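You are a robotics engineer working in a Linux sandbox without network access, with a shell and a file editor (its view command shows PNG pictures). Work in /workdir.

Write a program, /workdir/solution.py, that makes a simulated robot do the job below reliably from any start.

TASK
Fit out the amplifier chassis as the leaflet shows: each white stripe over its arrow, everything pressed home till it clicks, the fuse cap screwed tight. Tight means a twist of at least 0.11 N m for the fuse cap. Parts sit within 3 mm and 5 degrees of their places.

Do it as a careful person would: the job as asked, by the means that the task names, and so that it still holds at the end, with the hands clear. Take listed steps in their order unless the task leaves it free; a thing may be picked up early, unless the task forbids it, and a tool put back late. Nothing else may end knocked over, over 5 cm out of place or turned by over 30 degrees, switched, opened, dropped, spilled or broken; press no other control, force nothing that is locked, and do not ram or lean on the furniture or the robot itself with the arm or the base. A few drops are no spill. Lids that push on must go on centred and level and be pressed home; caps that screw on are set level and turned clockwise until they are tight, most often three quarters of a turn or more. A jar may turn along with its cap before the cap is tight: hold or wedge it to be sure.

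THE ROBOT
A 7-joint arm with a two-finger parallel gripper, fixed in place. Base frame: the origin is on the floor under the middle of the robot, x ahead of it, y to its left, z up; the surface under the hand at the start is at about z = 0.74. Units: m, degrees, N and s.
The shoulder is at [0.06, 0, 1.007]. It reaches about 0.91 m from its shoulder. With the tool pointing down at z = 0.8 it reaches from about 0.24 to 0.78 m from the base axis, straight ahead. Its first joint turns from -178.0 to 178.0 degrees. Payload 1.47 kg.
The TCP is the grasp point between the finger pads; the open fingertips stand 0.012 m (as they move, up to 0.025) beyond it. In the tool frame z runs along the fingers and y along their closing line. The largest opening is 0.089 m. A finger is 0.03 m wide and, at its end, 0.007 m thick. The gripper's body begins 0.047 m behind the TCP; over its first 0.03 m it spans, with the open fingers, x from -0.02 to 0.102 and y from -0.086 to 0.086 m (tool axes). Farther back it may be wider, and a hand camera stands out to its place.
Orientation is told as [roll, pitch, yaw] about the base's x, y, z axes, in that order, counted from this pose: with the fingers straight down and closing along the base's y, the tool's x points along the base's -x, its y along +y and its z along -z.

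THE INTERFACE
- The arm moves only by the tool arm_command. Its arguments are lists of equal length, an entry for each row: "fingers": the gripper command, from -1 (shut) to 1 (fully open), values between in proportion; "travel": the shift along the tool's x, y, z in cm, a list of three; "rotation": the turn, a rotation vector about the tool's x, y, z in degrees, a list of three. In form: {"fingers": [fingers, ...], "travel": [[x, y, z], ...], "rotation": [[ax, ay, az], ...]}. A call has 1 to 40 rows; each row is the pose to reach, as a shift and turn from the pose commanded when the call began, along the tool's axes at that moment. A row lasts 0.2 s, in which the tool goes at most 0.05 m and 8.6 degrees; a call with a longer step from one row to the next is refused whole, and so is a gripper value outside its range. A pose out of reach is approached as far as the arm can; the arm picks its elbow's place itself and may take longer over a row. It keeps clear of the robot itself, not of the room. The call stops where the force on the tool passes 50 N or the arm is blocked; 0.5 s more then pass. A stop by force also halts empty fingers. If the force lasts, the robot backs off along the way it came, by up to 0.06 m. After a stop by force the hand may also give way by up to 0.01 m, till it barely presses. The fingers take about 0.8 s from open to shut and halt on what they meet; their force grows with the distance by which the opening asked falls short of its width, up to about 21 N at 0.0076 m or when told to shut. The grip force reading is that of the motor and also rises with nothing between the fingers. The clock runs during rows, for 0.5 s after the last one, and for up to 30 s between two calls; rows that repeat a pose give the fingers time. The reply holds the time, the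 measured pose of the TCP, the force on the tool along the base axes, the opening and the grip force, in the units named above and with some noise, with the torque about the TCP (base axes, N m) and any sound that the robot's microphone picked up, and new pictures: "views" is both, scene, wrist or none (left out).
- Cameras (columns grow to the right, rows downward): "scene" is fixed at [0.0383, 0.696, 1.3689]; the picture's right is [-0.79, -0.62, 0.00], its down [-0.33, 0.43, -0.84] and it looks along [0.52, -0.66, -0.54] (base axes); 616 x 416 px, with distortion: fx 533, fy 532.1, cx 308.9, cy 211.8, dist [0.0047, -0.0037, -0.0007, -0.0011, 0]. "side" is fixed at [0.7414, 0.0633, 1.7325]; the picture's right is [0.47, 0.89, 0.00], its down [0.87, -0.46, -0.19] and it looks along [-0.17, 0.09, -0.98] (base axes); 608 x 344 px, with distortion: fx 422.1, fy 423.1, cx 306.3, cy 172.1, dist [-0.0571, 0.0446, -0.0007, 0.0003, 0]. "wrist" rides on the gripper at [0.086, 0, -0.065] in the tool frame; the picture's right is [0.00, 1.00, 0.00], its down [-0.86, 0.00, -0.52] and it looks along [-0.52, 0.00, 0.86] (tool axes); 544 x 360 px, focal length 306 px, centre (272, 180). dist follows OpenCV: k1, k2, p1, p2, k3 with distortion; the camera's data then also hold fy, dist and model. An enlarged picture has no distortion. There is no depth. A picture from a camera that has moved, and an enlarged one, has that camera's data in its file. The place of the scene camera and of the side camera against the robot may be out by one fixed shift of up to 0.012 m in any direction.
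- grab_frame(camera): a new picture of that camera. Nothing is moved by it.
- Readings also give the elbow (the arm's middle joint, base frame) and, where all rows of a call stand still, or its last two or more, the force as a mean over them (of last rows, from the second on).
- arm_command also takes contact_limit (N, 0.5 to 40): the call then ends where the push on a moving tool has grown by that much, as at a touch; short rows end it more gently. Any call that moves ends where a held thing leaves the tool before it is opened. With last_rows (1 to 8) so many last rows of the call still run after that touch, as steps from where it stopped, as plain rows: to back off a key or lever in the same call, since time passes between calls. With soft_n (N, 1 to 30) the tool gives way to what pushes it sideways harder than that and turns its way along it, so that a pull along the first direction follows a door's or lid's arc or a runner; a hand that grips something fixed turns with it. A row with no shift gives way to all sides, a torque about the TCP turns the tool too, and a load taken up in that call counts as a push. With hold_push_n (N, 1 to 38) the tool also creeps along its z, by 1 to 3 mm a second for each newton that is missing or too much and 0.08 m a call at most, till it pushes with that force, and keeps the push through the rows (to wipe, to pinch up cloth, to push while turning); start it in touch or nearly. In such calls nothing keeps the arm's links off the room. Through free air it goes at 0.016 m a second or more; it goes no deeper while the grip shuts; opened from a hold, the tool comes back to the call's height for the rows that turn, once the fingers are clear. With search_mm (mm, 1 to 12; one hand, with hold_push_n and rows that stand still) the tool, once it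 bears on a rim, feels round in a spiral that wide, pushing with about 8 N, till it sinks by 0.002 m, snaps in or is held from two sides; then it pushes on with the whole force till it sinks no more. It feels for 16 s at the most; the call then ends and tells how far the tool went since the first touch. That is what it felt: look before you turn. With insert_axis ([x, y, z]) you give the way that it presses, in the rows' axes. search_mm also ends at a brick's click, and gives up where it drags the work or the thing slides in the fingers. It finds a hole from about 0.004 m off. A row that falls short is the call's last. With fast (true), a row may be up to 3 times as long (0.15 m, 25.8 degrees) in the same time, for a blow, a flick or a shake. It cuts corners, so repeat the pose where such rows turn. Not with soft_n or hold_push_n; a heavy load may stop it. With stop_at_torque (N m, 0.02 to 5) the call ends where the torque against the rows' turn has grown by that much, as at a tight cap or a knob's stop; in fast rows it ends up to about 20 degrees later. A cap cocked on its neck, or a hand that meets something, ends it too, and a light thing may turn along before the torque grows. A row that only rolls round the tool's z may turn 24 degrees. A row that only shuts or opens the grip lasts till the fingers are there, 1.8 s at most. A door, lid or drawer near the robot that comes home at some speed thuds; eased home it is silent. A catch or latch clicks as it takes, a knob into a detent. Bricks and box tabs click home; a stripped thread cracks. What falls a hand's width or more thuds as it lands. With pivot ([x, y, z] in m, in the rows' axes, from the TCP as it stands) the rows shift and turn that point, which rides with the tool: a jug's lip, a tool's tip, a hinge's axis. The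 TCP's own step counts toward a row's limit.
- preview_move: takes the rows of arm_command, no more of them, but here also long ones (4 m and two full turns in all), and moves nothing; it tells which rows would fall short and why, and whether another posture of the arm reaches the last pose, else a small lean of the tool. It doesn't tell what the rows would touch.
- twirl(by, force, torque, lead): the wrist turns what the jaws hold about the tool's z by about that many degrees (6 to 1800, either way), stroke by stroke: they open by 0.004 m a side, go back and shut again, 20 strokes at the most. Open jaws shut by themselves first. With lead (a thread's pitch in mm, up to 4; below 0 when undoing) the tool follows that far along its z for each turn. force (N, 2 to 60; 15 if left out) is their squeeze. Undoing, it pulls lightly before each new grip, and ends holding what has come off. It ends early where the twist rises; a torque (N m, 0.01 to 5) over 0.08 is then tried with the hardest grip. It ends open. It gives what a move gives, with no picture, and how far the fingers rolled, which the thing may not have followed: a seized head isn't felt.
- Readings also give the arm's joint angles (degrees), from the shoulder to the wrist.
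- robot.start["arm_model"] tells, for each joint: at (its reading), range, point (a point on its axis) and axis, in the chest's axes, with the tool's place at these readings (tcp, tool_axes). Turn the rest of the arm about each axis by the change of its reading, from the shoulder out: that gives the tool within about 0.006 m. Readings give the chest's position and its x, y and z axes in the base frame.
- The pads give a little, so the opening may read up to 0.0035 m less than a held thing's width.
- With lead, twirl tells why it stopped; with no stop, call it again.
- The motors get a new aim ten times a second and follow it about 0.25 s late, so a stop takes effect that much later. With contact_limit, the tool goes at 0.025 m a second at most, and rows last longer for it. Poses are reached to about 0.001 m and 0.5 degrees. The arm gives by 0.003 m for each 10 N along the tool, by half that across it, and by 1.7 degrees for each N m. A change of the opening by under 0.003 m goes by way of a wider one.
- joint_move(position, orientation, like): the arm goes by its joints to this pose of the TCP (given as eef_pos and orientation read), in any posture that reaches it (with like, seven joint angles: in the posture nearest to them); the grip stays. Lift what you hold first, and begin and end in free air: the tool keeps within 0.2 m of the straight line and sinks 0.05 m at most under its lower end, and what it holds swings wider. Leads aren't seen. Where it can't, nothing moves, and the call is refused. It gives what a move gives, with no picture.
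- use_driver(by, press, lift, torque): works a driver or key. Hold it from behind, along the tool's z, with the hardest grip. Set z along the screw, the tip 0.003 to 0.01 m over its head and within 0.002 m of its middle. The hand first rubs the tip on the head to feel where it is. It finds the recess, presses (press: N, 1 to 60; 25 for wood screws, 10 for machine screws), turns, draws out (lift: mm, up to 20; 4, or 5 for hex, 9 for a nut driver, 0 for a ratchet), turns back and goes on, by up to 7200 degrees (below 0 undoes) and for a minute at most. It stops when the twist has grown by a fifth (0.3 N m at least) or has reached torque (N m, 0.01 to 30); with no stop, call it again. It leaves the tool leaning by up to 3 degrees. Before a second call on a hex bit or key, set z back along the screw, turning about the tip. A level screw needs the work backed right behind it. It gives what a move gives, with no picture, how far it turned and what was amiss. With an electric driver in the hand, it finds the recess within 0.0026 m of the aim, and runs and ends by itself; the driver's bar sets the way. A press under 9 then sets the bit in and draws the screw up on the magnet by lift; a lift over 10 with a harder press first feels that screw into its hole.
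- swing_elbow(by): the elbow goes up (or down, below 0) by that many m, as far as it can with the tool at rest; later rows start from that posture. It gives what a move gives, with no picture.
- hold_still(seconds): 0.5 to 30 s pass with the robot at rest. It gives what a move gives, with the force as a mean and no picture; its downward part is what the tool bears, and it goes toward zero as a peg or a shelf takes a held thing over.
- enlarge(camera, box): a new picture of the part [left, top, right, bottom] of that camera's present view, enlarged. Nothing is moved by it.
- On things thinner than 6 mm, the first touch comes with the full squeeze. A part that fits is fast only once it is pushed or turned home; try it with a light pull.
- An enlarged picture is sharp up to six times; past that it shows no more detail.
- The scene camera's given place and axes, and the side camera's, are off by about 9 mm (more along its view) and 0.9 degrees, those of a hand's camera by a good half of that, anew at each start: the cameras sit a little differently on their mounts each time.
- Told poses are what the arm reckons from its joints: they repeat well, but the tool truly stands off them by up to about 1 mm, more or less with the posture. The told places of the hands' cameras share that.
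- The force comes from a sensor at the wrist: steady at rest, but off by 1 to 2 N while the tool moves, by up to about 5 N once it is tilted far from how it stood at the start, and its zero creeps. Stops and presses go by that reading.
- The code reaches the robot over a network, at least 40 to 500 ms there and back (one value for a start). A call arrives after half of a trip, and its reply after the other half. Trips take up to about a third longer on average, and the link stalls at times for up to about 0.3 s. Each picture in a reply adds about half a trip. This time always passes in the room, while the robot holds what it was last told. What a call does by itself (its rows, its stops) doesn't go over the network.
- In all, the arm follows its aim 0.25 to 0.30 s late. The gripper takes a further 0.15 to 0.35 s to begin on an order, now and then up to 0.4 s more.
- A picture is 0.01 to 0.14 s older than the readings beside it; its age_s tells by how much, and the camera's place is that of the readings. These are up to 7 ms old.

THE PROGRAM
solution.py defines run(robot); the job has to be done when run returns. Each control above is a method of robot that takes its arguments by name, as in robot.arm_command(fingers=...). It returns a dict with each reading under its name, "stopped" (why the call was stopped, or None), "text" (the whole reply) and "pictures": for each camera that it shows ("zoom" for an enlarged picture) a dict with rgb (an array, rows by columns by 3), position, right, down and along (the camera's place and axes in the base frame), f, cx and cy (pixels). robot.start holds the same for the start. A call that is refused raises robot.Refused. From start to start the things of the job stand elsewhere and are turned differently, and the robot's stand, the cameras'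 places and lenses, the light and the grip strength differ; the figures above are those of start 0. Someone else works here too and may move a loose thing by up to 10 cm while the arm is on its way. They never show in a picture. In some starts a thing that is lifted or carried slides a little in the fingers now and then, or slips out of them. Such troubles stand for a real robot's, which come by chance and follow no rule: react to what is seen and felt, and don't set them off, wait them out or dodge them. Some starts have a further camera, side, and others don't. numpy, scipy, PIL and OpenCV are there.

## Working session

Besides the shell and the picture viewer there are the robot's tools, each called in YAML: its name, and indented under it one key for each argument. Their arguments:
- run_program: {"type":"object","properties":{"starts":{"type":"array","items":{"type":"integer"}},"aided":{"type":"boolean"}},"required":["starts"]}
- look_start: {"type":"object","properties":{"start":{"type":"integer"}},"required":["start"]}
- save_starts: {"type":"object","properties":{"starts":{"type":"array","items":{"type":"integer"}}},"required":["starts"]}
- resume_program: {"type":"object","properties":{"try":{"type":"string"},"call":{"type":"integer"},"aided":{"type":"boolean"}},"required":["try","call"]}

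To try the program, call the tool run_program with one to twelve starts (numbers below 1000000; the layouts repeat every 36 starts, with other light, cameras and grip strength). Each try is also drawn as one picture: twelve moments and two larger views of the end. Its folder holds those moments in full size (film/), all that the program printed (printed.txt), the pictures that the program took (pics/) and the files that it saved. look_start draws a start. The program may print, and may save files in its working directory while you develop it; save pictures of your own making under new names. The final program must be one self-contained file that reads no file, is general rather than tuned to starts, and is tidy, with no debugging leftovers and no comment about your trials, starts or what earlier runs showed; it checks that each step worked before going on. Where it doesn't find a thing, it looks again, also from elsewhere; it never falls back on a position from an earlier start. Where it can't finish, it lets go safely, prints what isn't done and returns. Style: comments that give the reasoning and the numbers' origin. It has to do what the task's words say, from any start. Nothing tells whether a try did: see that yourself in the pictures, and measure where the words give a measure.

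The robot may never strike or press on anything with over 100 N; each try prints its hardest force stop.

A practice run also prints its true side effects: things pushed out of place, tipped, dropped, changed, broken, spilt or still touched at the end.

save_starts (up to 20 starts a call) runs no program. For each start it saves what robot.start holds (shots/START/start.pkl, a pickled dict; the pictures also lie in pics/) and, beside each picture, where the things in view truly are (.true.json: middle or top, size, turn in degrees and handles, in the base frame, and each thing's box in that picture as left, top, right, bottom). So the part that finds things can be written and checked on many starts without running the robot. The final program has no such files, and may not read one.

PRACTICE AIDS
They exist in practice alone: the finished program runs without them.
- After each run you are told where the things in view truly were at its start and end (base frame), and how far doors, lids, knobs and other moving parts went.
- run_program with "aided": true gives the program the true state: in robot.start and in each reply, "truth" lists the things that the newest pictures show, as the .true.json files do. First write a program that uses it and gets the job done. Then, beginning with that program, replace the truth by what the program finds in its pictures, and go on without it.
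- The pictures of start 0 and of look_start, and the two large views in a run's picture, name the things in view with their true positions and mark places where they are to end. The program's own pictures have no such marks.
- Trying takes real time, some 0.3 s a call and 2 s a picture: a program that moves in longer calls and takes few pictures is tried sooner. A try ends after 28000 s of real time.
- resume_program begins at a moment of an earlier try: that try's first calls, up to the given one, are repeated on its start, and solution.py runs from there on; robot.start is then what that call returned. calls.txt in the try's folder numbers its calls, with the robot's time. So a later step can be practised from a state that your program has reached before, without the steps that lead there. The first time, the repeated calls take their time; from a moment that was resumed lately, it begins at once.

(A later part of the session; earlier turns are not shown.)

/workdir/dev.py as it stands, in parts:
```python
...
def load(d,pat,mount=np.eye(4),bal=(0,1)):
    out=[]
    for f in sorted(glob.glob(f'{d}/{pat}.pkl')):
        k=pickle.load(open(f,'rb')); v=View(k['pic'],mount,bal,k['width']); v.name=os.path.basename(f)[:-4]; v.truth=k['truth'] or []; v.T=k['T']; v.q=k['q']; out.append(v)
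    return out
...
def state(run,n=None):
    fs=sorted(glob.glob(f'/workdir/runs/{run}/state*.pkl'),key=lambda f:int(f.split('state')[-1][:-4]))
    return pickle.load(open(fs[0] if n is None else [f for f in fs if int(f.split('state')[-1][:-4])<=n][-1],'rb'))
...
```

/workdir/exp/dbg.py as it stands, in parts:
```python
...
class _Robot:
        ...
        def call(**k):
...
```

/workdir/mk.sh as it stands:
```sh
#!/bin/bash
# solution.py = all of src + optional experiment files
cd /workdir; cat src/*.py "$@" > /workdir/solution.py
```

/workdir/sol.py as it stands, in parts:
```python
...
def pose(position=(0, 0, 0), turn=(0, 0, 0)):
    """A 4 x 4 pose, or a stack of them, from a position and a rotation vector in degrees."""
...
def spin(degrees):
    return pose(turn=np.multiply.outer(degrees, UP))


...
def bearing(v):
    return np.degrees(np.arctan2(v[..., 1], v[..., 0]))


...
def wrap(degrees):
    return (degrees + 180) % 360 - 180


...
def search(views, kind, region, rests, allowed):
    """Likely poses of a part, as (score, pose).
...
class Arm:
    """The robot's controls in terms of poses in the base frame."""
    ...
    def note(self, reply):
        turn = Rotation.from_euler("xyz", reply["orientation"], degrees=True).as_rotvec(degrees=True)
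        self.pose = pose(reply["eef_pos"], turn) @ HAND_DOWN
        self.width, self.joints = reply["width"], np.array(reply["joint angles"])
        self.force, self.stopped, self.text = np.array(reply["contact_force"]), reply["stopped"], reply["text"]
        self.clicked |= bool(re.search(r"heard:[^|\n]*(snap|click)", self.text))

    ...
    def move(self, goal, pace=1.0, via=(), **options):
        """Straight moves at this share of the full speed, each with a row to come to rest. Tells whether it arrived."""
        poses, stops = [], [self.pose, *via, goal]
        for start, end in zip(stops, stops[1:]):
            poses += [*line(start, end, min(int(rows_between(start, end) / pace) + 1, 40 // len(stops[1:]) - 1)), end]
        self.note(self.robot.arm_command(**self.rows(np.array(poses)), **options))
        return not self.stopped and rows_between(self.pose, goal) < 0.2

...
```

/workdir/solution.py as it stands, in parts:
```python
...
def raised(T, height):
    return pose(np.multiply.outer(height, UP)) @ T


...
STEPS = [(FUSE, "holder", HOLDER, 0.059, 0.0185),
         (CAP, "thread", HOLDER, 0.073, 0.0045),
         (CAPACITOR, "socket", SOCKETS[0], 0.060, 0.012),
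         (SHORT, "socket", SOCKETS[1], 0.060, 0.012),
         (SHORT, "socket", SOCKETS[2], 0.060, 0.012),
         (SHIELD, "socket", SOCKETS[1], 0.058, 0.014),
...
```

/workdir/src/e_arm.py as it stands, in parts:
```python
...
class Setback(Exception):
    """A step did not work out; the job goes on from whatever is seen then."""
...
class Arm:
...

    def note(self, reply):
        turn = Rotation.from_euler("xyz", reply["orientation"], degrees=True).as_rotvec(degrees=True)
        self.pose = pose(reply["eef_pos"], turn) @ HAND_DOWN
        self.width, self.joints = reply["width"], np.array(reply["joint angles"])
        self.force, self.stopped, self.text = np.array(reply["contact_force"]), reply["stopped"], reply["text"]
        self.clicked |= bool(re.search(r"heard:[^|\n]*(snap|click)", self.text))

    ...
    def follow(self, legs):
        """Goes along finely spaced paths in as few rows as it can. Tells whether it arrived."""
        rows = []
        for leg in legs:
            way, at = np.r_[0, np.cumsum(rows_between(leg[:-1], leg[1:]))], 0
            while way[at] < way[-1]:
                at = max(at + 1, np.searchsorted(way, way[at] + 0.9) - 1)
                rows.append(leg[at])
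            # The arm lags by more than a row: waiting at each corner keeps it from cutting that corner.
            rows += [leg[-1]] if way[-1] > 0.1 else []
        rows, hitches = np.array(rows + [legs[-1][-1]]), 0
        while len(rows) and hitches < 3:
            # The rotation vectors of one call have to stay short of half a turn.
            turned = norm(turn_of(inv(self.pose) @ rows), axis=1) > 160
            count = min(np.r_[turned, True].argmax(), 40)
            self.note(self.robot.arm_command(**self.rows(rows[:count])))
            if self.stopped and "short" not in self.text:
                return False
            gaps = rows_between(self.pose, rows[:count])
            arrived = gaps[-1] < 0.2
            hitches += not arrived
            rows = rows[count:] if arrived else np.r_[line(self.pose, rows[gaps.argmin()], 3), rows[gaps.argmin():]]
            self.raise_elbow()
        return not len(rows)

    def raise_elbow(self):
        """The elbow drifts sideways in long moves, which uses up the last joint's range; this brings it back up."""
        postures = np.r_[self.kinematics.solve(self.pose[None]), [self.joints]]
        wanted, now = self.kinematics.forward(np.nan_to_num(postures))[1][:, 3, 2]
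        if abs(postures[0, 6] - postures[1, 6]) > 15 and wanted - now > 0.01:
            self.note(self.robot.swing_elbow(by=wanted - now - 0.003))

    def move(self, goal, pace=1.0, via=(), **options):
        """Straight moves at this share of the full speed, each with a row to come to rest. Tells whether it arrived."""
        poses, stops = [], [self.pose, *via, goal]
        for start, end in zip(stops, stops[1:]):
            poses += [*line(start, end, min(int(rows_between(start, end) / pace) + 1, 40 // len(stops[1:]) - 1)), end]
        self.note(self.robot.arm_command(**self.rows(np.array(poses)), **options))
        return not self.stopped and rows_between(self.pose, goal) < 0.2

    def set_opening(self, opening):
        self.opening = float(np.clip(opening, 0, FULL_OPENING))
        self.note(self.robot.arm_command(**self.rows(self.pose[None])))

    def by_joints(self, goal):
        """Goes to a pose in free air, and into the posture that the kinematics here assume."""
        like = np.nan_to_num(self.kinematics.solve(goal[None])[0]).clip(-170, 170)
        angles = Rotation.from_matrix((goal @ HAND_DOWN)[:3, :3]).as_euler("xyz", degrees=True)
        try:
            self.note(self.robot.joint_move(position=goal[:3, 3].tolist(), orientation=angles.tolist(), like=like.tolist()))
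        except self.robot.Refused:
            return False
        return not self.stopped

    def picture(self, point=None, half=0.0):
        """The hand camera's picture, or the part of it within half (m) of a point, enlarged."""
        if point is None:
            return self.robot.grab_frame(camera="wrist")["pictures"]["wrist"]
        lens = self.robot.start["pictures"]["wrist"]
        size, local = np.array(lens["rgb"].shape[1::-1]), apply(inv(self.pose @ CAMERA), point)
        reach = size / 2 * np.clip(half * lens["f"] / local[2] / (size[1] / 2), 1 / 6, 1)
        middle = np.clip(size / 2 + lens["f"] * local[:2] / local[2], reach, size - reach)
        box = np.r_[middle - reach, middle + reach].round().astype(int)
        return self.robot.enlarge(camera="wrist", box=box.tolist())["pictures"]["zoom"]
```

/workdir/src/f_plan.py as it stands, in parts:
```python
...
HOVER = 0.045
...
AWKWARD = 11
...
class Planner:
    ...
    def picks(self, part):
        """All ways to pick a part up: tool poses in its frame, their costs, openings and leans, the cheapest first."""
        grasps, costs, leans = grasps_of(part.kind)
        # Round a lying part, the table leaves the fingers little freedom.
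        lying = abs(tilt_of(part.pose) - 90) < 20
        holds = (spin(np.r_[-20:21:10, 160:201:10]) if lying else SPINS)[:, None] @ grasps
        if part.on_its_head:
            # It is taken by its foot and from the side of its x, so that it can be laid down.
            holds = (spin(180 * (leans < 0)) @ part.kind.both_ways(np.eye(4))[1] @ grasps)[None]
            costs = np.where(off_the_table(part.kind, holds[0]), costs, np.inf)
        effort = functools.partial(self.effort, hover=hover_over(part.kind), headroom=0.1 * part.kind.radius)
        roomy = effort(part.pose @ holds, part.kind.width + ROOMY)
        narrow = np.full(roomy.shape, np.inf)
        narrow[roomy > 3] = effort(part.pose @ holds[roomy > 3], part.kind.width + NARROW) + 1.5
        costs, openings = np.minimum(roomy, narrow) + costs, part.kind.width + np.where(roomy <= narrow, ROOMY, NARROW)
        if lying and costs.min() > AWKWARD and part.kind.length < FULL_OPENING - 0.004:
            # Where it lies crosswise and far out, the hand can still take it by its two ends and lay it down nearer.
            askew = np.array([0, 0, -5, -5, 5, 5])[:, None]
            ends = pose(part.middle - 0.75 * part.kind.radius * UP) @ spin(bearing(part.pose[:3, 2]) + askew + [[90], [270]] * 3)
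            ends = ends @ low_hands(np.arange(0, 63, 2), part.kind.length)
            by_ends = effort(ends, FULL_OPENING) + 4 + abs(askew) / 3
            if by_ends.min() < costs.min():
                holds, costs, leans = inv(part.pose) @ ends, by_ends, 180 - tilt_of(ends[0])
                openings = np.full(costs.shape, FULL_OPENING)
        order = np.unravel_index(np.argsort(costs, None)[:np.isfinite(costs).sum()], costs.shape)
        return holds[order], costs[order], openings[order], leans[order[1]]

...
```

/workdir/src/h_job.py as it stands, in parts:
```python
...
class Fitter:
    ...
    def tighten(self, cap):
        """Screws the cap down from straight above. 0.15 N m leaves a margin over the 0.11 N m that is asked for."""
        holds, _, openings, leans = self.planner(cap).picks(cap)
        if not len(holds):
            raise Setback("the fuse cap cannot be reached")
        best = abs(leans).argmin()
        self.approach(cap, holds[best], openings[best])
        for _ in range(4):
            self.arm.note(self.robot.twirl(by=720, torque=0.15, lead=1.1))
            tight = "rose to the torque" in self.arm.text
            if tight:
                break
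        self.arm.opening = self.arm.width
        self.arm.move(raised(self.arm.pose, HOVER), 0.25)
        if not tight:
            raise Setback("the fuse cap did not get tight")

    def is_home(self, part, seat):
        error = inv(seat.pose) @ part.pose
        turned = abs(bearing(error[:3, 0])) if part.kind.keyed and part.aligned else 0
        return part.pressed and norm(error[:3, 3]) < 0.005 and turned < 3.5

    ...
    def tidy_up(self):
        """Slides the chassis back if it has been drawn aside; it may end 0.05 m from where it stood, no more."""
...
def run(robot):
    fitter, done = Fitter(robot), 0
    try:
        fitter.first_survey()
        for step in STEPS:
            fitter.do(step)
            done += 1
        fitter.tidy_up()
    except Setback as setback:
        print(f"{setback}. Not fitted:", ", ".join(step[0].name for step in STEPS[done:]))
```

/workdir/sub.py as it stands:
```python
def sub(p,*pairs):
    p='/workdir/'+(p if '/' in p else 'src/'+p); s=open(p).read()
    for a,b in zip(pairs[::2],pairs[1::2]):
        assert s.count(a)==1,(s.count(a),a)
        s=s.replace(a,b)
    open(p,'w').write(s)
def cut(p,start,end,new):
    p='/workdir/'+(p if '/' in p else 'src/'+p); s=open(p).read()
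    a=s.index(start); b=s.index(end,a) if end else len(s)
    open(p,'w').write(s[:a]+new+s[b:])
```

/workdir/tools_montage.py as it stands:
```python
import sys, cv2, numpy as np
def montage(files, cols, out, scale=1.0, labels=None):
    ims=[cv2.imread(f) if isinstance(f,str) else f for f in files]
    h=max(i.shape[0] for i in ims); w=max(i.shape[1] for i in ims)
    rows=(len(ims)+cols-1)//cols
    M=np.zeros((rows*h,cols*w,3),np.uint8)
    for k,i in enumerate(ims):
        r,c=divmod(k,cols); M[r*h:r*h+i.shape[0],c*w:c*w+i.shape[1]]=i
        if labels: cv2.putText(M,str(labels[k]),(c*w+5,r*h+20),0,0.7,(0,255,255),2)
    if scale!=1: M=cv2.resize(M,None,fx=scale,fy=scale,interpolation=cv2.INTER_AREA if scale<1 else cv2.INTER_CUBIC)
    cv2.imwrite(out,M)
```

View /workdir/tmp/m.png

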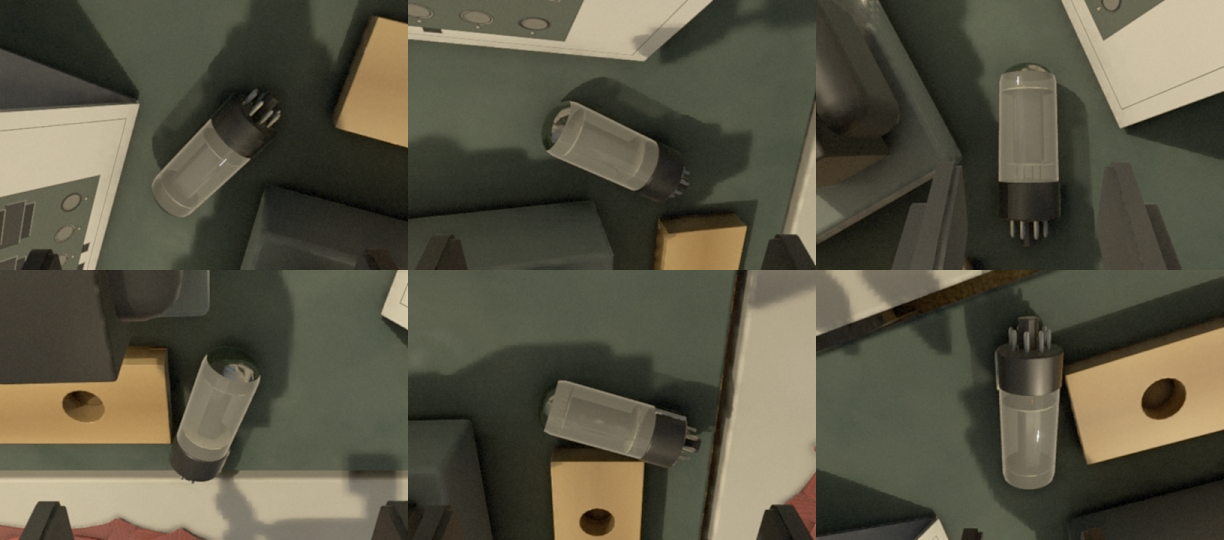

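```bash
cd /workdir && ./lg 812 331 410 | grep -E "stock|locate|plan|approach|picked|!!" | cut -c1-200; ./lg 785 120 200 | grep -E "stock|locate|plan|approach|picked|!!" | cut -c1-200
```

```text
 343 884 p115 [1733 223] stock [('rectif', 91), ('tall v', 90)] missing [] 2
 347 924 p117 locate tall valve sc 0.58 0.39 err[-0.2 0.4 0.7] tilt 88.8/91 dir 3.6 [709. 302. 757.]
 347 924 p117 plan 19.9 pick 8.7 lean -90 mat [102. 559. 756.]
 352 940 p118 approach share 0.64 [ 0.1 -0.2 -0. ] err[-0.2 0.2 0.7] tilt 88.8/91 dir 3.6 open 5 miss [0.8 0.1 0.3] [ 32. 70.4 -14.2 38.5 15.7 72.9 84.5]
 354 943 p118 picked w 29.5
 365 967 p121 locate tall valve sc 0.59 0.35 err[ 0.8 1.1 -0.2] tilt 90.6/91 dir 11.0 [100. 513. 756.]
 365 967 p121 plan 5.6 pick 1.5 lean -45 hole [337. 594. 745.]
 370 982 p122 approach share 0.59 [-0.4 -0.1 -0. ] err[ 0.4 0.9 -0.2] tilt 90.6/91 dir 11.0 open 12 miss [ 0.3 0.2 -0.2] [ 77.8 30.4 3.1 150.5 -8.8 -46.3 -2. ]
 372 986 p122 picked w 30.4
 388 1030 p127 locate tall valve sc 0.35 0.35 ..0.37 err[0.2 1.1 0.1] tilt 0.0/0 stripe -1.8 aligned [336. 595. 791.]
 388 1030 p127 plan 0.3 pick 0.3 lean 0 socket [494. 346. 800.]
 392 1045 p128 approach share 0.65 [ 0.9 0.3 -0. ] err[1. 1.4 0.1] tilt 0.0/0 open 12 miss [-0.3 0.2 -0.4] [ 81.3 49.5 -24.2 74.4 20.7 60.5 46.2]
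 394 1049 p128 picked w 30.4
 405 1076 p131 locate tall valve sc 0.56 0.55 err[ 1. 0.9 -0.7] tilt 0.0/0 stripe -1.6 aligned [495. 346. 845.]
 409 1086 p133 locate rectifier sc 0.68 0.11 err[-0.1 0.7 -0.1] tilt 90.8/91 dir -0.0 [204. 592. 756.]
 409 1086 p133 plan 6.5 pick 1.6 lean 65 hole [242. 499. 745.]
 124 331 p45 locate capacitor sc 0.84 0.43 err[-1.3 0.3 0.1] tilt 90.1/90 dir 0.2 [ 341. -695. 757.]
 124 331 p45 plan NONE 0
 128 343 p47 locate rectifier sc 0.71 0.17 err[-0.4 0.7 0.4] tilt 89.3/91 dir -1.3 [ 258. -370. 756.]
 128 343 p47 plan 6.6 pick 1.2 lean 75 hole [ 128. -658. 744.]
 132 354 p48 approach share 0.75 [ 1.1 -0. 0. ] err[0.7 0.7 0.4] tilt 89.2/91 dir -1.3 open 12 miss [ 0.1 0.2 -0.2] [-38.4 17.6 -15.6 130.9 -11.8 39.7 -50.9]
 135 359 p48 !! pick the rectifier was not between the fingers
 194 435 p75 [745 111] stock [('rectif', 89), ('shield', 0), ('tall v', 89), ('short ', 0), ('short ', 0), ('tall v', 90), ('capaci', 90)] missing [] 2
 198 473 p77 locate capacitor sc 0.85 0.41 err[-1.2 0.2 0.2] tilt 90.2/90 dir 0.2 [ 341. -695. 757.]
 198 473 p77 plan NONE 0
```

```bash
cd /workdir && ./lg 785 200 260 | grep -E "stock|locate|plan|approach|picked|!!" | cut -c1-200; cat runs/033_start812/printed.txt | head; ls runs/033_start812/pics | sed -n 170,182p
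```

```text
 202 484 p79 locate tall valve sc 0.76 0.38 err[-0.5 1.3 -0.1] tilt 90.4/91 dir -0.5 [ 122. -513. 756.]
 202 484 p79 plan 7.3 pick 2.6 lean 65 hole [ 518. -331. 745.]
 208 502 p80 approach share 0.70 [ 0.9 -0.1 -0. ] err[ 0.5 1.2 -0.1] tilt 90.4/91 dir -0.5 open 12 miss [ 0.5 -0.7 0.2] [-111.1 22.4 22.6 132.2 -82.2 10.4 -96.7]
 210 505 p80 picked w 30.5
 224 543 p83 locate capacitor sc 0.82 0.42 err[-1.2 0.3 0. ] tilt 89.9/90 dir 0.3 [ 341. -695. 757.]
 224 543 p83 plan NONE 0
 252 605 p88 locate capacitor sc 0.75 0.36 err[-0.9 0.2 0.3] tilt 90.3/90 dir 0.1 [ 341. -695. 757.]
 252 605 p88 plan 6.2 pick 1.3 lean 65 hole [ 459. -298. 745.]
 257 621 p89 approach share 0.59 [ 0.9 -0.4 -0. ] err[-0.1 -0.1 0.2] tilt 90.3/90 dir 0.1 open 12 miss [-0.6 -0.2 0.4] [ -61.1 56.5 -2.8 70.1 -26.7 39.8 -113. ]
 259 625 p89 picked w 34.4
calls 453 pics 143 cpu 260 ['283:the tall valve was not between the fingers']
297_zoom.png
304_wrist.json
304_wrist.png
311_zoom.json
311_zoom.png
313_zoom.json
313_zoom.png
315_zoom.json
315_zoom.png
317_zoom.json
317_zoom.png
320_zoom.json
320_zoom.png
```

```bash
cd /workdir && for f in runs/0[23]*/log.txt; do case $f in *031_*) continue;; esac; awk -v f=$(dirname $f|cut -d/ -f2) '/ plan /{p=$0} /picked/{n++; t=$2} /locate/{l=$0} /!! .*slipped/{split(l,a," "); print f, "lift",n,"after",$2-t,"s", $5,$7,$8, "|", substr(l,index(l,"tilt"),12), "|", substr(p,index(p,"pick"),28)}' $f; done; for f in runs/03[023]*/log.txt; do grep -c picked $f; done | paste -sd' '
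```

```text
020_start737 lift 2 after 162 s pick capacitor slipped | tilt 90.0/90 | pick 1.5 lean 65 hole [263. 
022_start737 lift 2 after 164 s pick capacitor slipped | tilt 90.3/90 | pick 1.7 lean 55 hole [263. 
022_start753 lift 9 after 82 s pick tall valve | tilt 90.0/91 | pick 1.7 lean 55 hole [670. 
022_start754 lift 8 after 50 s pick tall valve | tilt 89.0/91 | pick 4.3 lean -55 hole [577.
022_start754 lift 11 after 3 s go tall valve | tilt 90.0/91 | pick 4.5 lean 75 hole [641. 
022_start754 lift 13 after 51 s pick rectifier slipped | tilt 88.5/91 | pick 1.6 lean -110 mat [307.
024_start737 lift 2 after 158 s pick capacitor slipped | tilt 89.9/90 | pick 1.7 lean 55 hole [263. 
024_start745 lift 5 after 2 s go capacitor slipped | tilt 0.0/0 s | pick 0.3 lean 0 socket [645.
024_start751 lift 8 after 3 s go rectifier slipped | tilt 89.5/91 | pick 1.6 lean 75 hole [459. 
024_start751 lift 10 after 96 s pick tall valve | tilt 90.0/91 | pick 6.4 lean 110 mat [291. 
030_start756 lift 1 after 6 s carry fuse slipped | tilt 0.0/0 a | pick 1.3 lean 7 holder [609.
030_start756 lift 3 after 5 s carry fuse cap | tilt 0.0/0 a | pick 0.1 lean 0 mat [377. 40
030_start757 lift 1 after 4 s carry fuse slipped | tilt 0.0/0 a | pick 1.3 lean -7 holder [567
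030_start757 lift 3 after 7 s carry fuse cap | tilt 0.0/0 a | pick 0.2 lean 0 thread [567.
030_start758 lift 1 after 5 s carry fuse slipped | tilt 0.0/0 a | pick 1.3 lean -7 holder [621
030_start758 lift 3 after 9 s carry fuse cap | tilt 0.0/0 a | pick 0.9 lean -15 thread [62
030_start759 lift 1 after 8 s carry fuse slipped | tilt 0.0/0 a | pick 1.3 lean -7 holder [544
030_start762 lift 1 after 8 s carry fuse slipped | tilt 0.0/0 a | pick 1.3 lean -7 holder [673
030_start765 lift 1 after 7 s carry fuse slipped | tilt 0.0/0 a | pick 1.3 lean 7 holder [411.
032_start768 lift 4 after 3 s go capacitor slipped | tilt 89.7/90 | pick 1.5 lean -55 hole [468.
032_start771 lift 2 after 156 s pick capacitor slipped | tilt 90.6/90 | pick 3.5 lean 65 hole [211. 
032_start779 lift 3 after 3 s go capacitor slipped | tilt 90.9/90 | pick 3.1 lean 75 hole [360. 
033_start816 lift 7 after 65 s pick tall valve | tilt 90.4/91 | pick 3.0 lean 75 hole [652. 
3 3 3 1 1 1 14 13 13 13 14 16 13 14 2 13 14 2 14 15 14 14 14 14 15 15 14 16 14 15
```

```bash
cd /workdir && for f in runs/02[4-9]*/log.txt runs/03[23]*/log.txt; do awk -v f=$(dirname $f|cut -d/ -f2) '/ plan /{p=$0} /locate/{l=$0;k=$5} /picked/{w=$NF} /approach/{a=$0} / held .*stripe/{n[k]++; if ($NF>3||$NF<-3) print f,$1,k,"w",w,substr($0,index($0,"tilt")),"| before",substr(l,index(l,"stripe"),11),"|",substr(p,index(p,"pick"),24)}' $f; done | tr -s ' '; cat runs/02[4-9]*/log.txt runs/03[23]*/log.txt | grep -c " held .*stripe"; cat runs/03[23]*/log.txt | grep " feel " | awk '{print $5,$6,$8}' | sort | uniq -c
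```

```text
024_start737 479 rectifier w 30.4 tilt 0.1/0 stripe -6.6 | before stripe -0.4 | pick 0.3 lean 0 socket [
024_start749 339 tall w 30.3 tilt 0.0/0 stripe 7.5 | before stripe 0.0 | pick 0.3 lean 0 socket [
032_start773 153 capacitor w 34.0 tilt 0.2/0 stripe 5.2 | before stripe 4.6 | pick 0.3 lean 0 socket [
032_start785 285 capacitor w 34.4 tilt 0.2/0 stripe -7.5 | before stripe -0.9 | pick 0.6 lean 0 socket [
032_start785 335 capacitor w 34.4 tilt 0.1/0 stripe -15.2 | before stripe -0.9 | pick 0.0 lean 0 hole [ 4
033_start810 318 tall w 30.4 tilt 0.1/0 stripe 8.0 | before stripe 0.7 | pick 0.3 lean 0 socket [
033_start823 422 tall w 30.4 tilt 0.2/0 stripe -5.1 | before stripe 0.5 | pick 0.8 lean -7 socket 
164
      1 holder False 23.0
     18 holder True 1.0
      2 holder True 2.0
      1 holder True 3.0
      1 holder True 4.0
      1 holder True 7.0
     78 hole True 1.0
      1 hole True 16.0
      3 hole True 2.0
      9 hole True 3.0
      2 hole True 4.0
      1 hole True 6.0
      1 hole True 9.0
     14 mat True 1.0
      1 socket False 23.0
    145 socket True 1.0
      1 socket True 1.5
      6 socket True 2.0
      6 socket True 3.0
     19 thread True 1.0
      2 thread True 2.0
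      1 thread True 3.0
      1 thread True 5.0
```

```bash
cd /workdir && ./px <<'E'
from dev import *
import collections
rows=[]
for d in sorted(glob.glob('runs/02[4-9]*')+glob.glob('runs/03[23]*')):
    if not os.path.exists(d+'/log.txt'): continue
    run=os.path.basename(d); fs=[f for f in sorted(glob.glob(f'{d}/pics/*.json'),key=lambda f:int(os.path.basename(f).split('_')[0])) if not os.path.basename(f).startswith('000') and 'true' not in f]
    kind=None
    for l in open(d+'/log.txt'):
        t=l.split()
        if ' locate ' in l: kind=t[4]; before=float(t[t.index('stripe')+1]) if 'stripe' in t else None
        if ' plan ' in l: plan=l
        if 'picked' in l: w=float(t[-1])
        if ' held ' in l and 'stripe' in l and 'socket' in plan and before is not None:
            j=json.load(open(fs[int(t[2][1:])-1])); st=state(run,int(t[0]))
            a=wrap(bearing(np.array(j['right']))-bearing(-st['chassis'][:3,1]))
            rows.append((kind,int(round(a/15))*15%180,w,float(t[-1])-before,int(plan.split('lean')[1].split()[0])))
for k in ('capacitor','tall','rectifier','short'):
    print(k)
    for a in range(0,180,15):
        r=[x for x in rows if x[0]==k and x[1]==a]
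        if r: print('  ',a,' '.join('%.1f/%.0f'%(x[2],x[3]) for x in r))
E
```

```text
capacitor
   0 34.3/-1 34.3/0 34.0/1 34.4/-7 34.4/0 34.4/0
   15 33.3/0 33.3/-0 33.2/0 33.1/0 33.1/-1 33.3/-0 33.1/0 33.1/1 33.3/0
   30 34.3/-1
   75 33.1/-0
   90 34.4/-0 34.3/0 34.4/0 34.5/-0 34.3/-0
   105 33.1/0
   120 34.3/-0 34.5/0
   135 33.3/0 33.2/0
   165 33.3/0
tall
   0 30.5/-1 30.4/0
   15 29.3/0 29.2/-0 29.3/-0 29.3/-0 29.1/-0 29.2/0 29.3/0 29.1/1 29.1/1 29.2/0 29.2/-1 29.2/1 29.1/-0 29.1/-0 29.2/0 29.2/0 29.1/-0 29.1/-0 29.3/0 29.5/0 29.0/0 29.3/-0 29.3/0 29.0/-0 29.2/-0 29.2/0
   30 30.5/-0 30.3/-0 30.4/-0 30.4/0 30.2/0 30.4/-0 30.4/-0 30.4/-0 30.4/0 30.4/-6 30.5/0
   150 30.4/-0 30.3/8 30.4/0 30.4/7 30.4/0 30.4/0
   165 30.1/-6 29.1/0 29.1/-1 29.3/0 29.3/-0 29.3/-0 29.0/-1 29.0/-0 29.3/-0 29.3/0
rectifier
   0 30.4/-6 30.5/1 30.4/1 30.5/-0 30.2/-0
   15 29.3/-0 29.3/0 29.1/0 29.7/0 29.3/-0 29.2/-0 29.3/-0 29.3/0 29.0/1 29.3/0 29.2/-1
   30 30.5/-0
   150 30.4/0 30.4/0 30.5/0 30.4/0 30.4/-0
   165 29.2/-0 29.7/0 29.0/-0 29.6/0 29.0/0
short
   0 28.9/-1 28.9/0 28.8/0 28.8/0 29.3/0 28.7/1 28.7/0 28.8/0
   15 28.1/-0 28.1/0 28.1/0 28.2/-1 28.0/-0 28.1/-0 28.1/0 28.0/1 28.0/0 28.1/0 28.1/-1 28.1/-0 28.0/0 28.1/-0 27.9/0 27.9/0 28.0/0 28.1/-0 28.0/0 28.1/0 28.1/-1 28.0/0 28.0/0 27.9/-0
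   30 28.8/1 28.8/-0 28.7/0 28.8/-0
   45 28.0/0
   60 28.7/0
   90 28.8/-1 28.9/-0
   105 28.0/0
   120 28.8/0 28.8/0 28.9/0
   135 28.2/-0
   150 28.9/-0 28.9/0 28.7/1 28.8/0
   165 28.1/0 28.0/0 28.0/0 28.0/0
```

```bash
cd /workdir && grep -h twirl runs/03[23]*/log.txt | cut -c14-260 | tr -s ' ' | head -30; cat sub.py; cat exp/drop.py
```

```text
 twirl ['fingers rolled: 720.0', 'strokes: 6'] [22.4, 24.3, -2.4, 106.3, 1.2, 50.3, 63.0]
 twirl ['fingers rolled: 333.0', 'strokes: 5', 'stopped: the twist at the wrist rose to the torque asked for'] [11.8, 25.2, 9.3, 105.2, -4.7, 51.8, -3.6]
 twirl ['fingers rolled: 720.0', 'strokes: 5'] [19.5, 20.6, -29.8, 114.6, 13.0, 48.6, 121.4]
 twirl ['fingers rolled: 343.0', 'strokes: 4', 'stopped: the twist at the wrist rose to the torque asked for'] [10.7, 19.1, -20.1, 115.1, 7.5, 47.5, 67.4]
 twirl ['fingers rolled: 720.0', 'strokes: 5'] [63.8, 34.8, -17.0, 90.8, 12.0, 56.1, 131.6]
 twirl ['fingers rolled: 364.0', 'strokes: 4', 'stopped: the twist at the wrist rose to the torque asked for'] [53.4, 33.6, -3.8, 91.3, 2.5, 55.0, 89.9]
 twirl ['fingers rolled: 720.0', 'strokes: 6'] [66.3, 38.4, -8.5, 83.5, 7.0, 58.1, 87.2]
 twirl ['fingers rolled: 338.0', 'strokes: 4', 'stopped: the twist at the wrist rose to the torque asked for'] [54.3, 38.6, 7.3, 83.0, -4.0, 58.4, 39.0]
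 twirl ['fingers rolled: 720.0', 'strokes: 5'] [45.1, 41.8, -22.2, 81.0, 16.3, 61.2, 110.5]
 twirl ['fingers rolled: 340.0', 'strokes: 4', 'stopped: the twist at the wrist rose to the torque asked for'] [35.7, 39.7, -8.9, 81.9, 5.7, 59.2, 69.2]
 twirl ['fingers rolled: 720.0', 'strokes: 5'] [76.3, 31.8, -17.6, 95.7, 11.8, 54.4, 159.0]
 twirl ['fingers rolled: 331.0', 'strokes: 4', 'stopped: the twist at the wrist rose to the torque asked for'] [66.5, 30.8, -5.9, 95.8, 4.3, 53.7, 104.3]
 twirl ['fingers rolled: 720.0', 'strokes: 5'] [48.0, 33.7, -7.0, 91.5, 4.4, 54.3, 97.2]
 twirl ['fingers rolled: 339.0', 'strokes: 4', 'stopped: the twist at the wrist rose to the torque asked for'] [37.8, 33.8, 5.8, 91.4, -4.7, 54.4, 41.2]
 twirl ['fingers rolled: 720.0', 'strokes: 6'] [47.7, 54.4, 3.5, 55.4, -3.2, 70.6, 22.3]
 twirl ['fingers rolled: 349.0', 'strokes: 5', 'stopped: the twist at the wrist rose to the torque asked for'] [41.3, 55.3, 16.1, 55.2, -14.2, 71.4, -35.8]
 twirl ['fingers rolled: 720.0', 'strokes: 6'] [22.2, 49.7, -10.5, 65.0, 8.4, 64.8, 64.8]
 twirl ['fingers rolled: 333.0', 'strokes: 5', 'stopped: the twist at the wrist rose to the torque asked for'] [13.5, 49.1, 4.1, 65.9, -3.9, 63.7, -0.3]
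 twirl ['fingers rolled: 720.0', 'strokes: 5'] [24.1, 43.4, -23.1, 78.3, 18.4, 61.6, 105.6]
 twirl ['fingers rolled: 345.0', 'strokes: 4', 'stopped: the twist at the wrist rose to the torque asked for'] [13.2, 41.5, -7.5, 78.7, 6.3, 59.9, 43.1]
 twirl ['fingers rolled: 720.0', 'strokes: 5'] [-25.4, 41.2, -35.0, 86.3, 25.7, 60.8, 145.2]
 twirl ['fingers rolled: 332.0', 'strokes: 4', 'stopped: the twist at the wrist rose to the torque asked for'] [-30.0, 39.7, -28.8, 86.2, 21.3, 60.0, 92.0]
 twirl ['fingers rolled: 720.0', 'strokes: 5'] [67.8, 30.6, -7.5, 97.0, 5.9, 52.1, 102.5]
 twirl ['fingers rolled: 305.0', 'strokes: 8'] [115.2, 80.5, -92.9, 91.1, 80.3, 92.0, 168.1]
 twirl ['fingers rolled: 41.0', 'strokes: 2', 'stopped: the twist at the wrist rose to the torque asked for'] [103.1, 113.5, -127.9, 92.6, 117.7, 124.8, -21.3]
 twirl ['fingers rolled: 720.0', 'strokes: 5'] [63.3, 37.3, -26.9, 90.1, 19.4, 57.1, 162.8]
 twirl ['fingers rolled: 321.0', 'strokes: 4', 'stopped: the twist at the wrist rose to the torque asked for'] [52.3, 34.7, -12.7, 90.8, 9.3, 55.1, 117.5]
 twirl ['fingers rolled: 720.0', 'strokes: 5'] [40.6, 52.2, -25.7, 63.7, 22.3, 68.8, 159.3]
 twirl ['fingers rolled: 309.0', 'strokes: 4', 'stopped: the twist at the wrist rose to the torque asked for'] [33.7, 49.8, -13.2, 65.0, 11.7, 66.3, 104.1]
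 twirl ['fingers rolled: 720.0', 'strokes: 6'] [59.3, 40.8, -4.2, 78.8, 2.8, 61.6, 68.3]
def sub(p,*pairs):
    p='/workdir/'+(p if '/' in p else 'src/'+p); s=open(p).read()
    for a,b in zip(pairs[::2],pairs[1::2]):
        assert s.count(a)==1,(s.count(a),a)
        s=s.replace(a,b)
    open(p,'w').write(s)
def cut(p,start,end,new):
    p='/workdir/'+(p if '/' in p else 'src/'+p); s=open(p).read()
    a=s.index(start); b=s.index(end,a) if end else len(s)
    open(p,'w').write(s[:a]+new+s[b:])

# development only: let go of one part on the way, to exercise the recovery
_put=Fitter.put; _D.maxfail=6; _fs=Fitter.first_survey; _todo=[]; _r2=run
def run(robot):
    h=int(abs(robot.start['eef_pos'][0])*1e4+abs(robot.start['eef_pos'][1])*1e4+.5); _D.h=h
    k=(FUSE,CAP,SHIELD)[h%3]; _todo.append(k)
    STEPS[:]={FUSE:STEPS[:1],CAP:STEPS[:2],SHIELD:[STEPS[0],STEPS[5]]}[k]
    _r2(robot)
def _drop(f,place,goal):
    k=f.held.kind
    if k in _todo:
        _todo.remove(k); mode=_D.h//3%3
        a=f.arm; g=raised(goal@inv(f.grip),place.hover)
        legs=f.planner().route(a.pose,g,np.vstack([hand_points(a.width),apply(f.grip,k.skin(.008))]),TABLE)
        a.follow(legs[:1]+[legs[1][:(60,130,230)[mode]]]); a.move(a.pose@pose(turn=(6,8,0)))
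        L('DROP',k.name,mode,(a.pose[:3,3]*1e3).round()); a.set_opening(k.width+.03); w=a.pose; a.move(raised(a.pose,.06)); a.set_opening(0); f.check_grip()
    return _put(f,place,goal)
Fitter.put=_drop
def _tr(b,r,views): L('   believed',[(p.kind.name,int(tilt_of(p.pose)),(p.middle*1e3).round().tolist()) for p in b.parts if p.kind in (FUSE,CAP,SHIELD) and not p.fitted])
_wrap(Bench,'take_stock',_tr)
```

```bash
cd /workdir && grep -H twirl runs/0[23]*/log.txt | awk -F'[][]' '{split($4,q,","); if (q[3]>55||q[3]<-55||q[7]>165||q[7]<-165) print}' | cut -c1-230 | tr -s ' '; f=$(grep -l "rolled: 305.0', 'strokes: 8" runs/03[23]*/log.txt); grep -B6 -A8 "rolled: 305.0', 'strokes: 8" $f | cut -c1-220 | tr -s ' '
```

```text
runs/033_start809/log.txt: 113 391 p43 twirl ['fingers rolled: 305.0', 'strokes: 8'] [115.2, 80.5, -92.9, 91.1, 80.3, 92.0, 168.1]
runs/033_start809/log.txt: 114 417 p43 twirl ['fingers rolled: 41.0', 'strokes: 2', 'stopped: the twist at the wrist rose to the torque asked for'] [103.1, 113.5, -127.9, 92.6, 117.7, 124.8, -21.3]
 100 256 p40 feel thread True probes 1.0
 106 269 p42 locate fuse cap sc 0.53 0.58 err[-0.5 1.4 -1.8] tilt 0.0/0 aligned [339. 522. 824.]
 106 269 p42 home True [ 0.2 0. -1.1] turn 135.0
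 108 275 p42 swing_elbow [] [87.8, 31.3, -32.2, 92.6, 18.3, 61.2, 95.7]
 111 280 p43 approach share 0.55 [-0.2 -0.6 -0. ] err[-0.7 0.9 -1.8] tilt 0.0/0 open 12 miss [-0.2 0.3 0.2] [ 86.8 34.5 -30.3 95.4 20.1 55.5 94.1]
 112 331 p43 twirl ['fingers rolled: 720.0', 'strokes: 5'] [67.8, 30.6, -7.5, 97.0, 5.9, 52.1, 102.5]
 113 391 p43 twirl ['fingers rolled: 305.0', 'strokes: 8'] [115.2, 80.5, -92.9, 91.1, 80.3, 92.0, 168.1]
 114 417 p43 twirl ['fingers rolled: 41.0', 'strokes: 2', 'stopped: the twist at the wrist rose to the torque asked for'] [103.1, 113.5, -127.9, 92.6, 117.7, 124.8, -21.3]
 115 419 p43 [935 113] == step capacitor
 117 424 p43 swing_elbow [] [115.9, 89.2, -140.9, 121.9, 88.4, 114.8, -51.5]
 118 428 p43 joint_move [] [49.5, -26.4, 0.5, 129.0, 0.3, 46.5, -0.2]
 118 428 p43 by_joints True [ 49.5 -26.4 0.5 129. 0.3 46.5 -0.2]
 122 440 p45 locate capacitor sc 0.77 0.27 err[-0.4 1. 0.3] tilt 90.4/90 dir 0.4 [426. 51. 757.]
 122 440 p45 plan 6.0 pick 1.7 lean 55 hole [261. 656. 745.]
 127 455 p46 approach share 0.59 [ 0. 0.1 -0. ] err[-0.4 1.2 0.3] tilt 90.4/90 dir 0.4 open 12 miss [-0. -0.4 0.6] [ 30. 36.5 -33.2 107.6 26. 79.6 -1.8]
```

```bash
cd /workdir && ./px <<'E'
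import glob,re
R=[]
for f in sorted(glob.glob('runs/02[2-9]*/log.txt')+glob.glob('runs/03[23]*/log.txt')):
    L=open(f).read().split('\n'); T=[i for i,l in enumerate(L) if ' twirl ' in l]
    if not T: continue
    q=lambda l:[float(x) for x in re.findall(r'-?[\d.]+',l[l.rindex('['):])]
    a=[l for l in L[:T[0]] if 'approach' in l][-1]
    R.append((q(a)[6],q(a)[2],[(round(q(L[i])[6]),round(q(L[i])[2]),int(re.search(r'strokes: (\d+)',L[i])[1]),int(L[i].split()[1])-int(L[i-1].split()[1])) for i in T]))
for r in sorted(R)[::2]+sorted(R)[-4:]: print(round(r[0]),round(r[1]),r[2])
E
```

```text
-99 27 [(62, -20, 5, 43), (-2, -11, 5, 37)]
-90 18 [(79, -11, 5, 43), (19, 1, 5, 37)]
-66 -13 [(110, -22, 5, 42), (69, -9, 4, 37)]
-65 -2 [(106, -23, 5, 42), (43, -8, 4, 36)]
-53 28 [(104, -28, 5, 42), (45, -20, 4, 37)]
-47 -24 [(128, -36, 5, 42), (79, -22, 4, 36)]
-44 -7 [(132, -17, 5, 42), (90, -4, 4, 36)]
-35 4 [(135, -22, 5, 42), (73, -9, 4, 36)]
-20 9 [(150, -18, 5, 44), (69, -2, 4, 37)]
-19 -13 [(159, -18, 5, 42), (104, -6, 4, 36)]
-13 -18 [(163, -27, 5, 42), (118, -13, 4, 36)]
-10 24 [(145, -35, 5, 43), (92, -29, 4, 36)]
9 -2 [(12, 5, 6, 55), (108, -12, 4, 29)]
17 -11 [(22, 4, 6, 51), (-36, 16, 5, 37)]
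35 -30 [(48, -1, 6, 52), (3, 10, 5, 37)]
53 -37 [(59, -27, 6, 53), (4, -15, 5, 37)]
59 -25 [(68, -4, 6, 52), (7, 13, 5, 37)]
62 -3 [(63, -2, 6, 52), (-4, 9, 5, 36)]
85 -27 [(92, -8, 5, 52), (37, 8, 4, 37)]
94 -30 [(102, -8, 5, 51), (168, -93, 8, 60), (-21, -128, 2, 26)]
77 -34 [(87, -8, 6, 52), (39, 7, 4, 36)]
85 -27 [(92, -8, 5, 52), (37, 8, 4, 37)]
94 -14 [(97, -7, 5, 51), (41, 6, 4, 37)]
94 -30 [(102, -8, 5, 51), (168, -93, 8, 60), (-21, -128, 2, 26)]
```

```bash
cd /workdir && sed -n 108,116p runs/033_start809/calls.txt; cat > exp/tw.py <<'E'

def run(robot):
    arm=Arm.__new__(Arm); arm.robot=robot; arm.clicked=False; arm.opening=0.037; arm.note(robot.start)
    z0=arm.pose[2,3]; p0=arm.pose[:3,3].copy()
    for i in range(14):
        arm.move(arm.pose @ spin(np.clip(-75-arm.joints[6],-170,170)))
        q=arm.joints.round()
        r=robot.twirl(by=150,torque=0.15,lead=1.1); arm.note(r); arm.opening=arm.width
        print(i,r['clock'],q[[2,6]],arm.joints.round()[[2,6]],r.get('fingers rolled'),r.get('strokes'),r['stopped'],((arm.pose[:3,3]-p0)*1e3).round(1),round(arm.width*1e3,1))
        if r['stopped']: break
    print(r['text'])
E
./mk.sh exp/tw.py
```

```text
108 275.2 s swing_elbow
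109 275.7 s enlarge
110 277.3 s arm_command
111 280.5 s arm_command
112 330.9 s twirl
113 391.1 s twirl
114 417.2 s twirl
115 419.2 s arm_command
116 422.5 s arm_command
```

resume_program:
  try: "033_start809"
  call: 111

```text
start 809: the program ran to its end; ended at 397 s after 16 calls; force stops 0; side effects: none; picture: runs/034_start809/film.png
truly, at the start (base frame, m): amplifier chassis middle [0.394, 0.398, 0.798], turned -45.0 degrees; short valve middle [0.617, 0.22, 0.776], turned -37.0 degrees; short valve middle [0.158, 0.432, 0.776], turned -115.0 degrees; tall valve middle [0.508, 0.46, 0.756], turned -120.0 degrees; tall valve middle [0.551, 0.094, 0.756], turned -130.0 degrees; rectifier valve middle [0.286, 0.298, 0.756], turned -98.0 degrees; capacitor can middle [0.426, 0.05, 0.757], turned 74.0 degrees; valve shield middle [0.326, 0.215, 0.779], turned -144.0 degrees; fuse cap middle [0.231, 0.26, 0.752], turned -77.0 degrees
truly, at the end (base frame, m): amplifier chassis middle [0.394, 0.398, 0.798], turned -45.0 degrees; short valve middle [0.617, 0.22, 0.776], turned -37.0 degrees; short valve middle [0.158, 0.432, 0.776], turned -115.0 degrees; tall valve middle [0.508, 0.46, 0.756], turned -120.0 degrees; tall valve middle [0.551, 0.094, 0.756], turned -130.0 degrees; rectifier valve middle [0.286, 0.298, 0.756], turned -98.0 degrees; capacitor can middle [0.426, 0.05, 0.757], turned 74.0 degrees; valve shield middle [0.326, 0.215, 0.779], turned -144.0 degrees; fuse cap middle [0.34, 0.521, 0.823], turned -70.0 degrees; valve stand middle [0.234, 0.637, 0.749], turned -58.0 degrees; leaflet middle [0.606, 0.573, 0.873], turned -42.0 degrees; blue power plug middle [0.108, 0.681, 0.746], turned -45.0 degrees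; blue power plug middle [0.071, 0.718, 0.746], turned -45.0 degrees; blue power lead middle [0.01, 0.62, 0.742]; valve stand middle [0.518, 0.199, 0.749], turned -45.0 degrees; red patch plug middle [0.026, 0.756, 0.747], turned -45.0 degrees
0 294.7 [  3. -62.] [-11.  83.] 150.0 2 None [ 1.9 -0.8  0.1] 38.0
1 308.5 [ 19. -63.] [-1. 79.] 150.0 2 None [-0.3  0.  -0.6] 36.1
2 322.1 [ 28. -63.] [ 4. 77.] 150.0 2 None [ 1.   0.4 -0.8] 37.5
3 335.6 [ 32. -63.] [ 5. 75.] 150.0 2 None [ 0.7 -0.4 -1. ] 38.0
4 349.5 [ 32. -63.] [ 6. 75.] 150.0 2 None [ 1.  -0.5 -1.1] 38.0
5 364.2 [ 33. -64.] [ 6. 75.] 150.0 2 None [ 0.3 -0.3 -1.5] 37.3
6 377.8 [ 34. -63.] [ 6. 75.] 150.0 2 None [ 1.2 -0.5 -2.1] 37.3
7 396.4 [ 34. -64.] [ 29. -39.] 11.0 2 the twist at the wrist rose to the torque asked for [ 0.6  0.5 -2.5] 37.3
clock: 396.4
eef_pos: [0.3396, 0.5224, 0.8402]
orientation: [-0.1, 0.2, -66.8]
contact_force: [0.0, -0.4, -0.2]
mean force: [-0.06, -0.24, -0.23]
wrist_torque: [0.05, 0.02, 0.0]
width: 0.0373
grip_force: 0.0
joint angles: [37.8, 34.6, 29.2, 95.3, -19.4, 55.2, -39.4]
elbow: [0.2048, 0.1449, 1.222]
chest position: [-0.0, -0.0, 1.0069]
chest axes: [[1.0, 0.0, 0.0], [0.0, 1.0, 0.0], [0.0, 0.0, 1.0]]
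fingers rolled: 11.0
strokes: 2
stopped: the twist at the wrist rose to the torque asked for
```

```bash
cd /workdir && cp -r src tmp/src_033 && ./px <<'E'
from sub import *
sub('e_arm.py',
'''    def note(self, reply):
''','''    def call(self, control, **arguments):
        try:
            return getattr(self.robot, control)(**arguments)
        except self.robot.Refused as refusal:
            raise Setback(f"{control} was refused: {refusal}") from refusal

    def note(self, reply):
''',
'self.note(self.robot.arm_command(**self.rows(rows[:count])))','self.note(self.call("arm_command", **self.rows(rows[:count])))',
'self.note(self.robot.swing_elbow(by=wanted - now - 0.003))','self.note(self.call("swing_elbow", by=wanted - now - 0.003))',
'self.note(self.robot.arm_command(**self.rows(np.array(poses)), **options))','self.note(self.call("arm_command", **self.rows(np.array(poses)), **options))',
'''        self.note(self.robot.arm_command(**self.rows(self.pose[None])))
''','''        self.note(self.call("arm_command", **self.rows(self.pose[None])))

    def screw(self, torque, lead):
        """One clockwise stroke of 150 degrees. Tells whether the twist rose to this torque.

        It begins by winding the open hand back: near the last joint's end the arm would swing its elbow down instead.
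        """
        self.move(self.pose @ spin(max(-75 - self.joints[6], -170)))
        self.note(self.call("twirl", by=150, torque=torque, lead=lead))
        self.opening = self.width
        return "rose to the torque" in self.text
''',
'''            self.note(self.robot.joint_move(position=goal[:3, 3].tolist(), orientation=angles.tolist(), like=like.tolist()))
        except self.robot.Refused:
''','''            self.note(self.call("joint_move", position=goal[:3, 3].tolist(), orientation=angles.tolist(), like=like.tolist()))
        except Setback:
''',
'return self.robot.grab_frame(camera="wrist")["pictures"]["wrist"]','return self.call("grab_frame", camera="wrist")["pictures"]["wrist"]',
'return self.robot.enlarge(camera="wrist", box=box.tolist())["pictures"]["zoom"]','return self.call("enlarge", camera="wrist", box=box.tolist())["pictures"]["zoom"]')
cut('h_job.py','        for _ in range(4):\n            self.arm.note(self.robot.twirl','    def is_home',
'''        # The thread has a pitch of 1.1 mm and takes three turns; five are allowed for.
        strokes = next((stroke for stroke in range(12) if self.arm.screw(torque=0.15, lead=1.1)), None)
        self.arm.move(raised(self.arm.pose, HOVER), 0.25)
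        # A cap that never gets tight has missed the thread, and one that does so at once is cocked. It is set on anew.
        if strokes in (None, 0, 1):
            cap.pressed = False
            raise Setback("the fuse cap did not screw down")

''')
sub('h_job.py','''            done += 1
        fitter.tidy_up()
    except Setback as setback:
        print(f"{setback}. Not fitted:", ", ".join(step[0].name for step in STEPS[done:]))
''','''            done += 1
    except Setback as setback:
        print(f"{setback}. Not fitted:", ", ".join(step[0].name for step in STEPS[done:]))
    if fitter.origin is not None:
        fitter.tidy_up()
''')
sub('f_plan.py','''        if lying and costs.min() > AWKWARD''','''        if part.kind.keyed and part.aligned:
            # The opening reads 1 mm more every 30 degrees from the stripe: held on those edges, a part may turn.
            costs[::2] += 1.2
        if lying and costs.min() > AWKWARD''')
E
./mk.sh exp/dbg.py; python -c "import ast;ast.parse(open('solution.py').read())"
```

```text
(no output)
```

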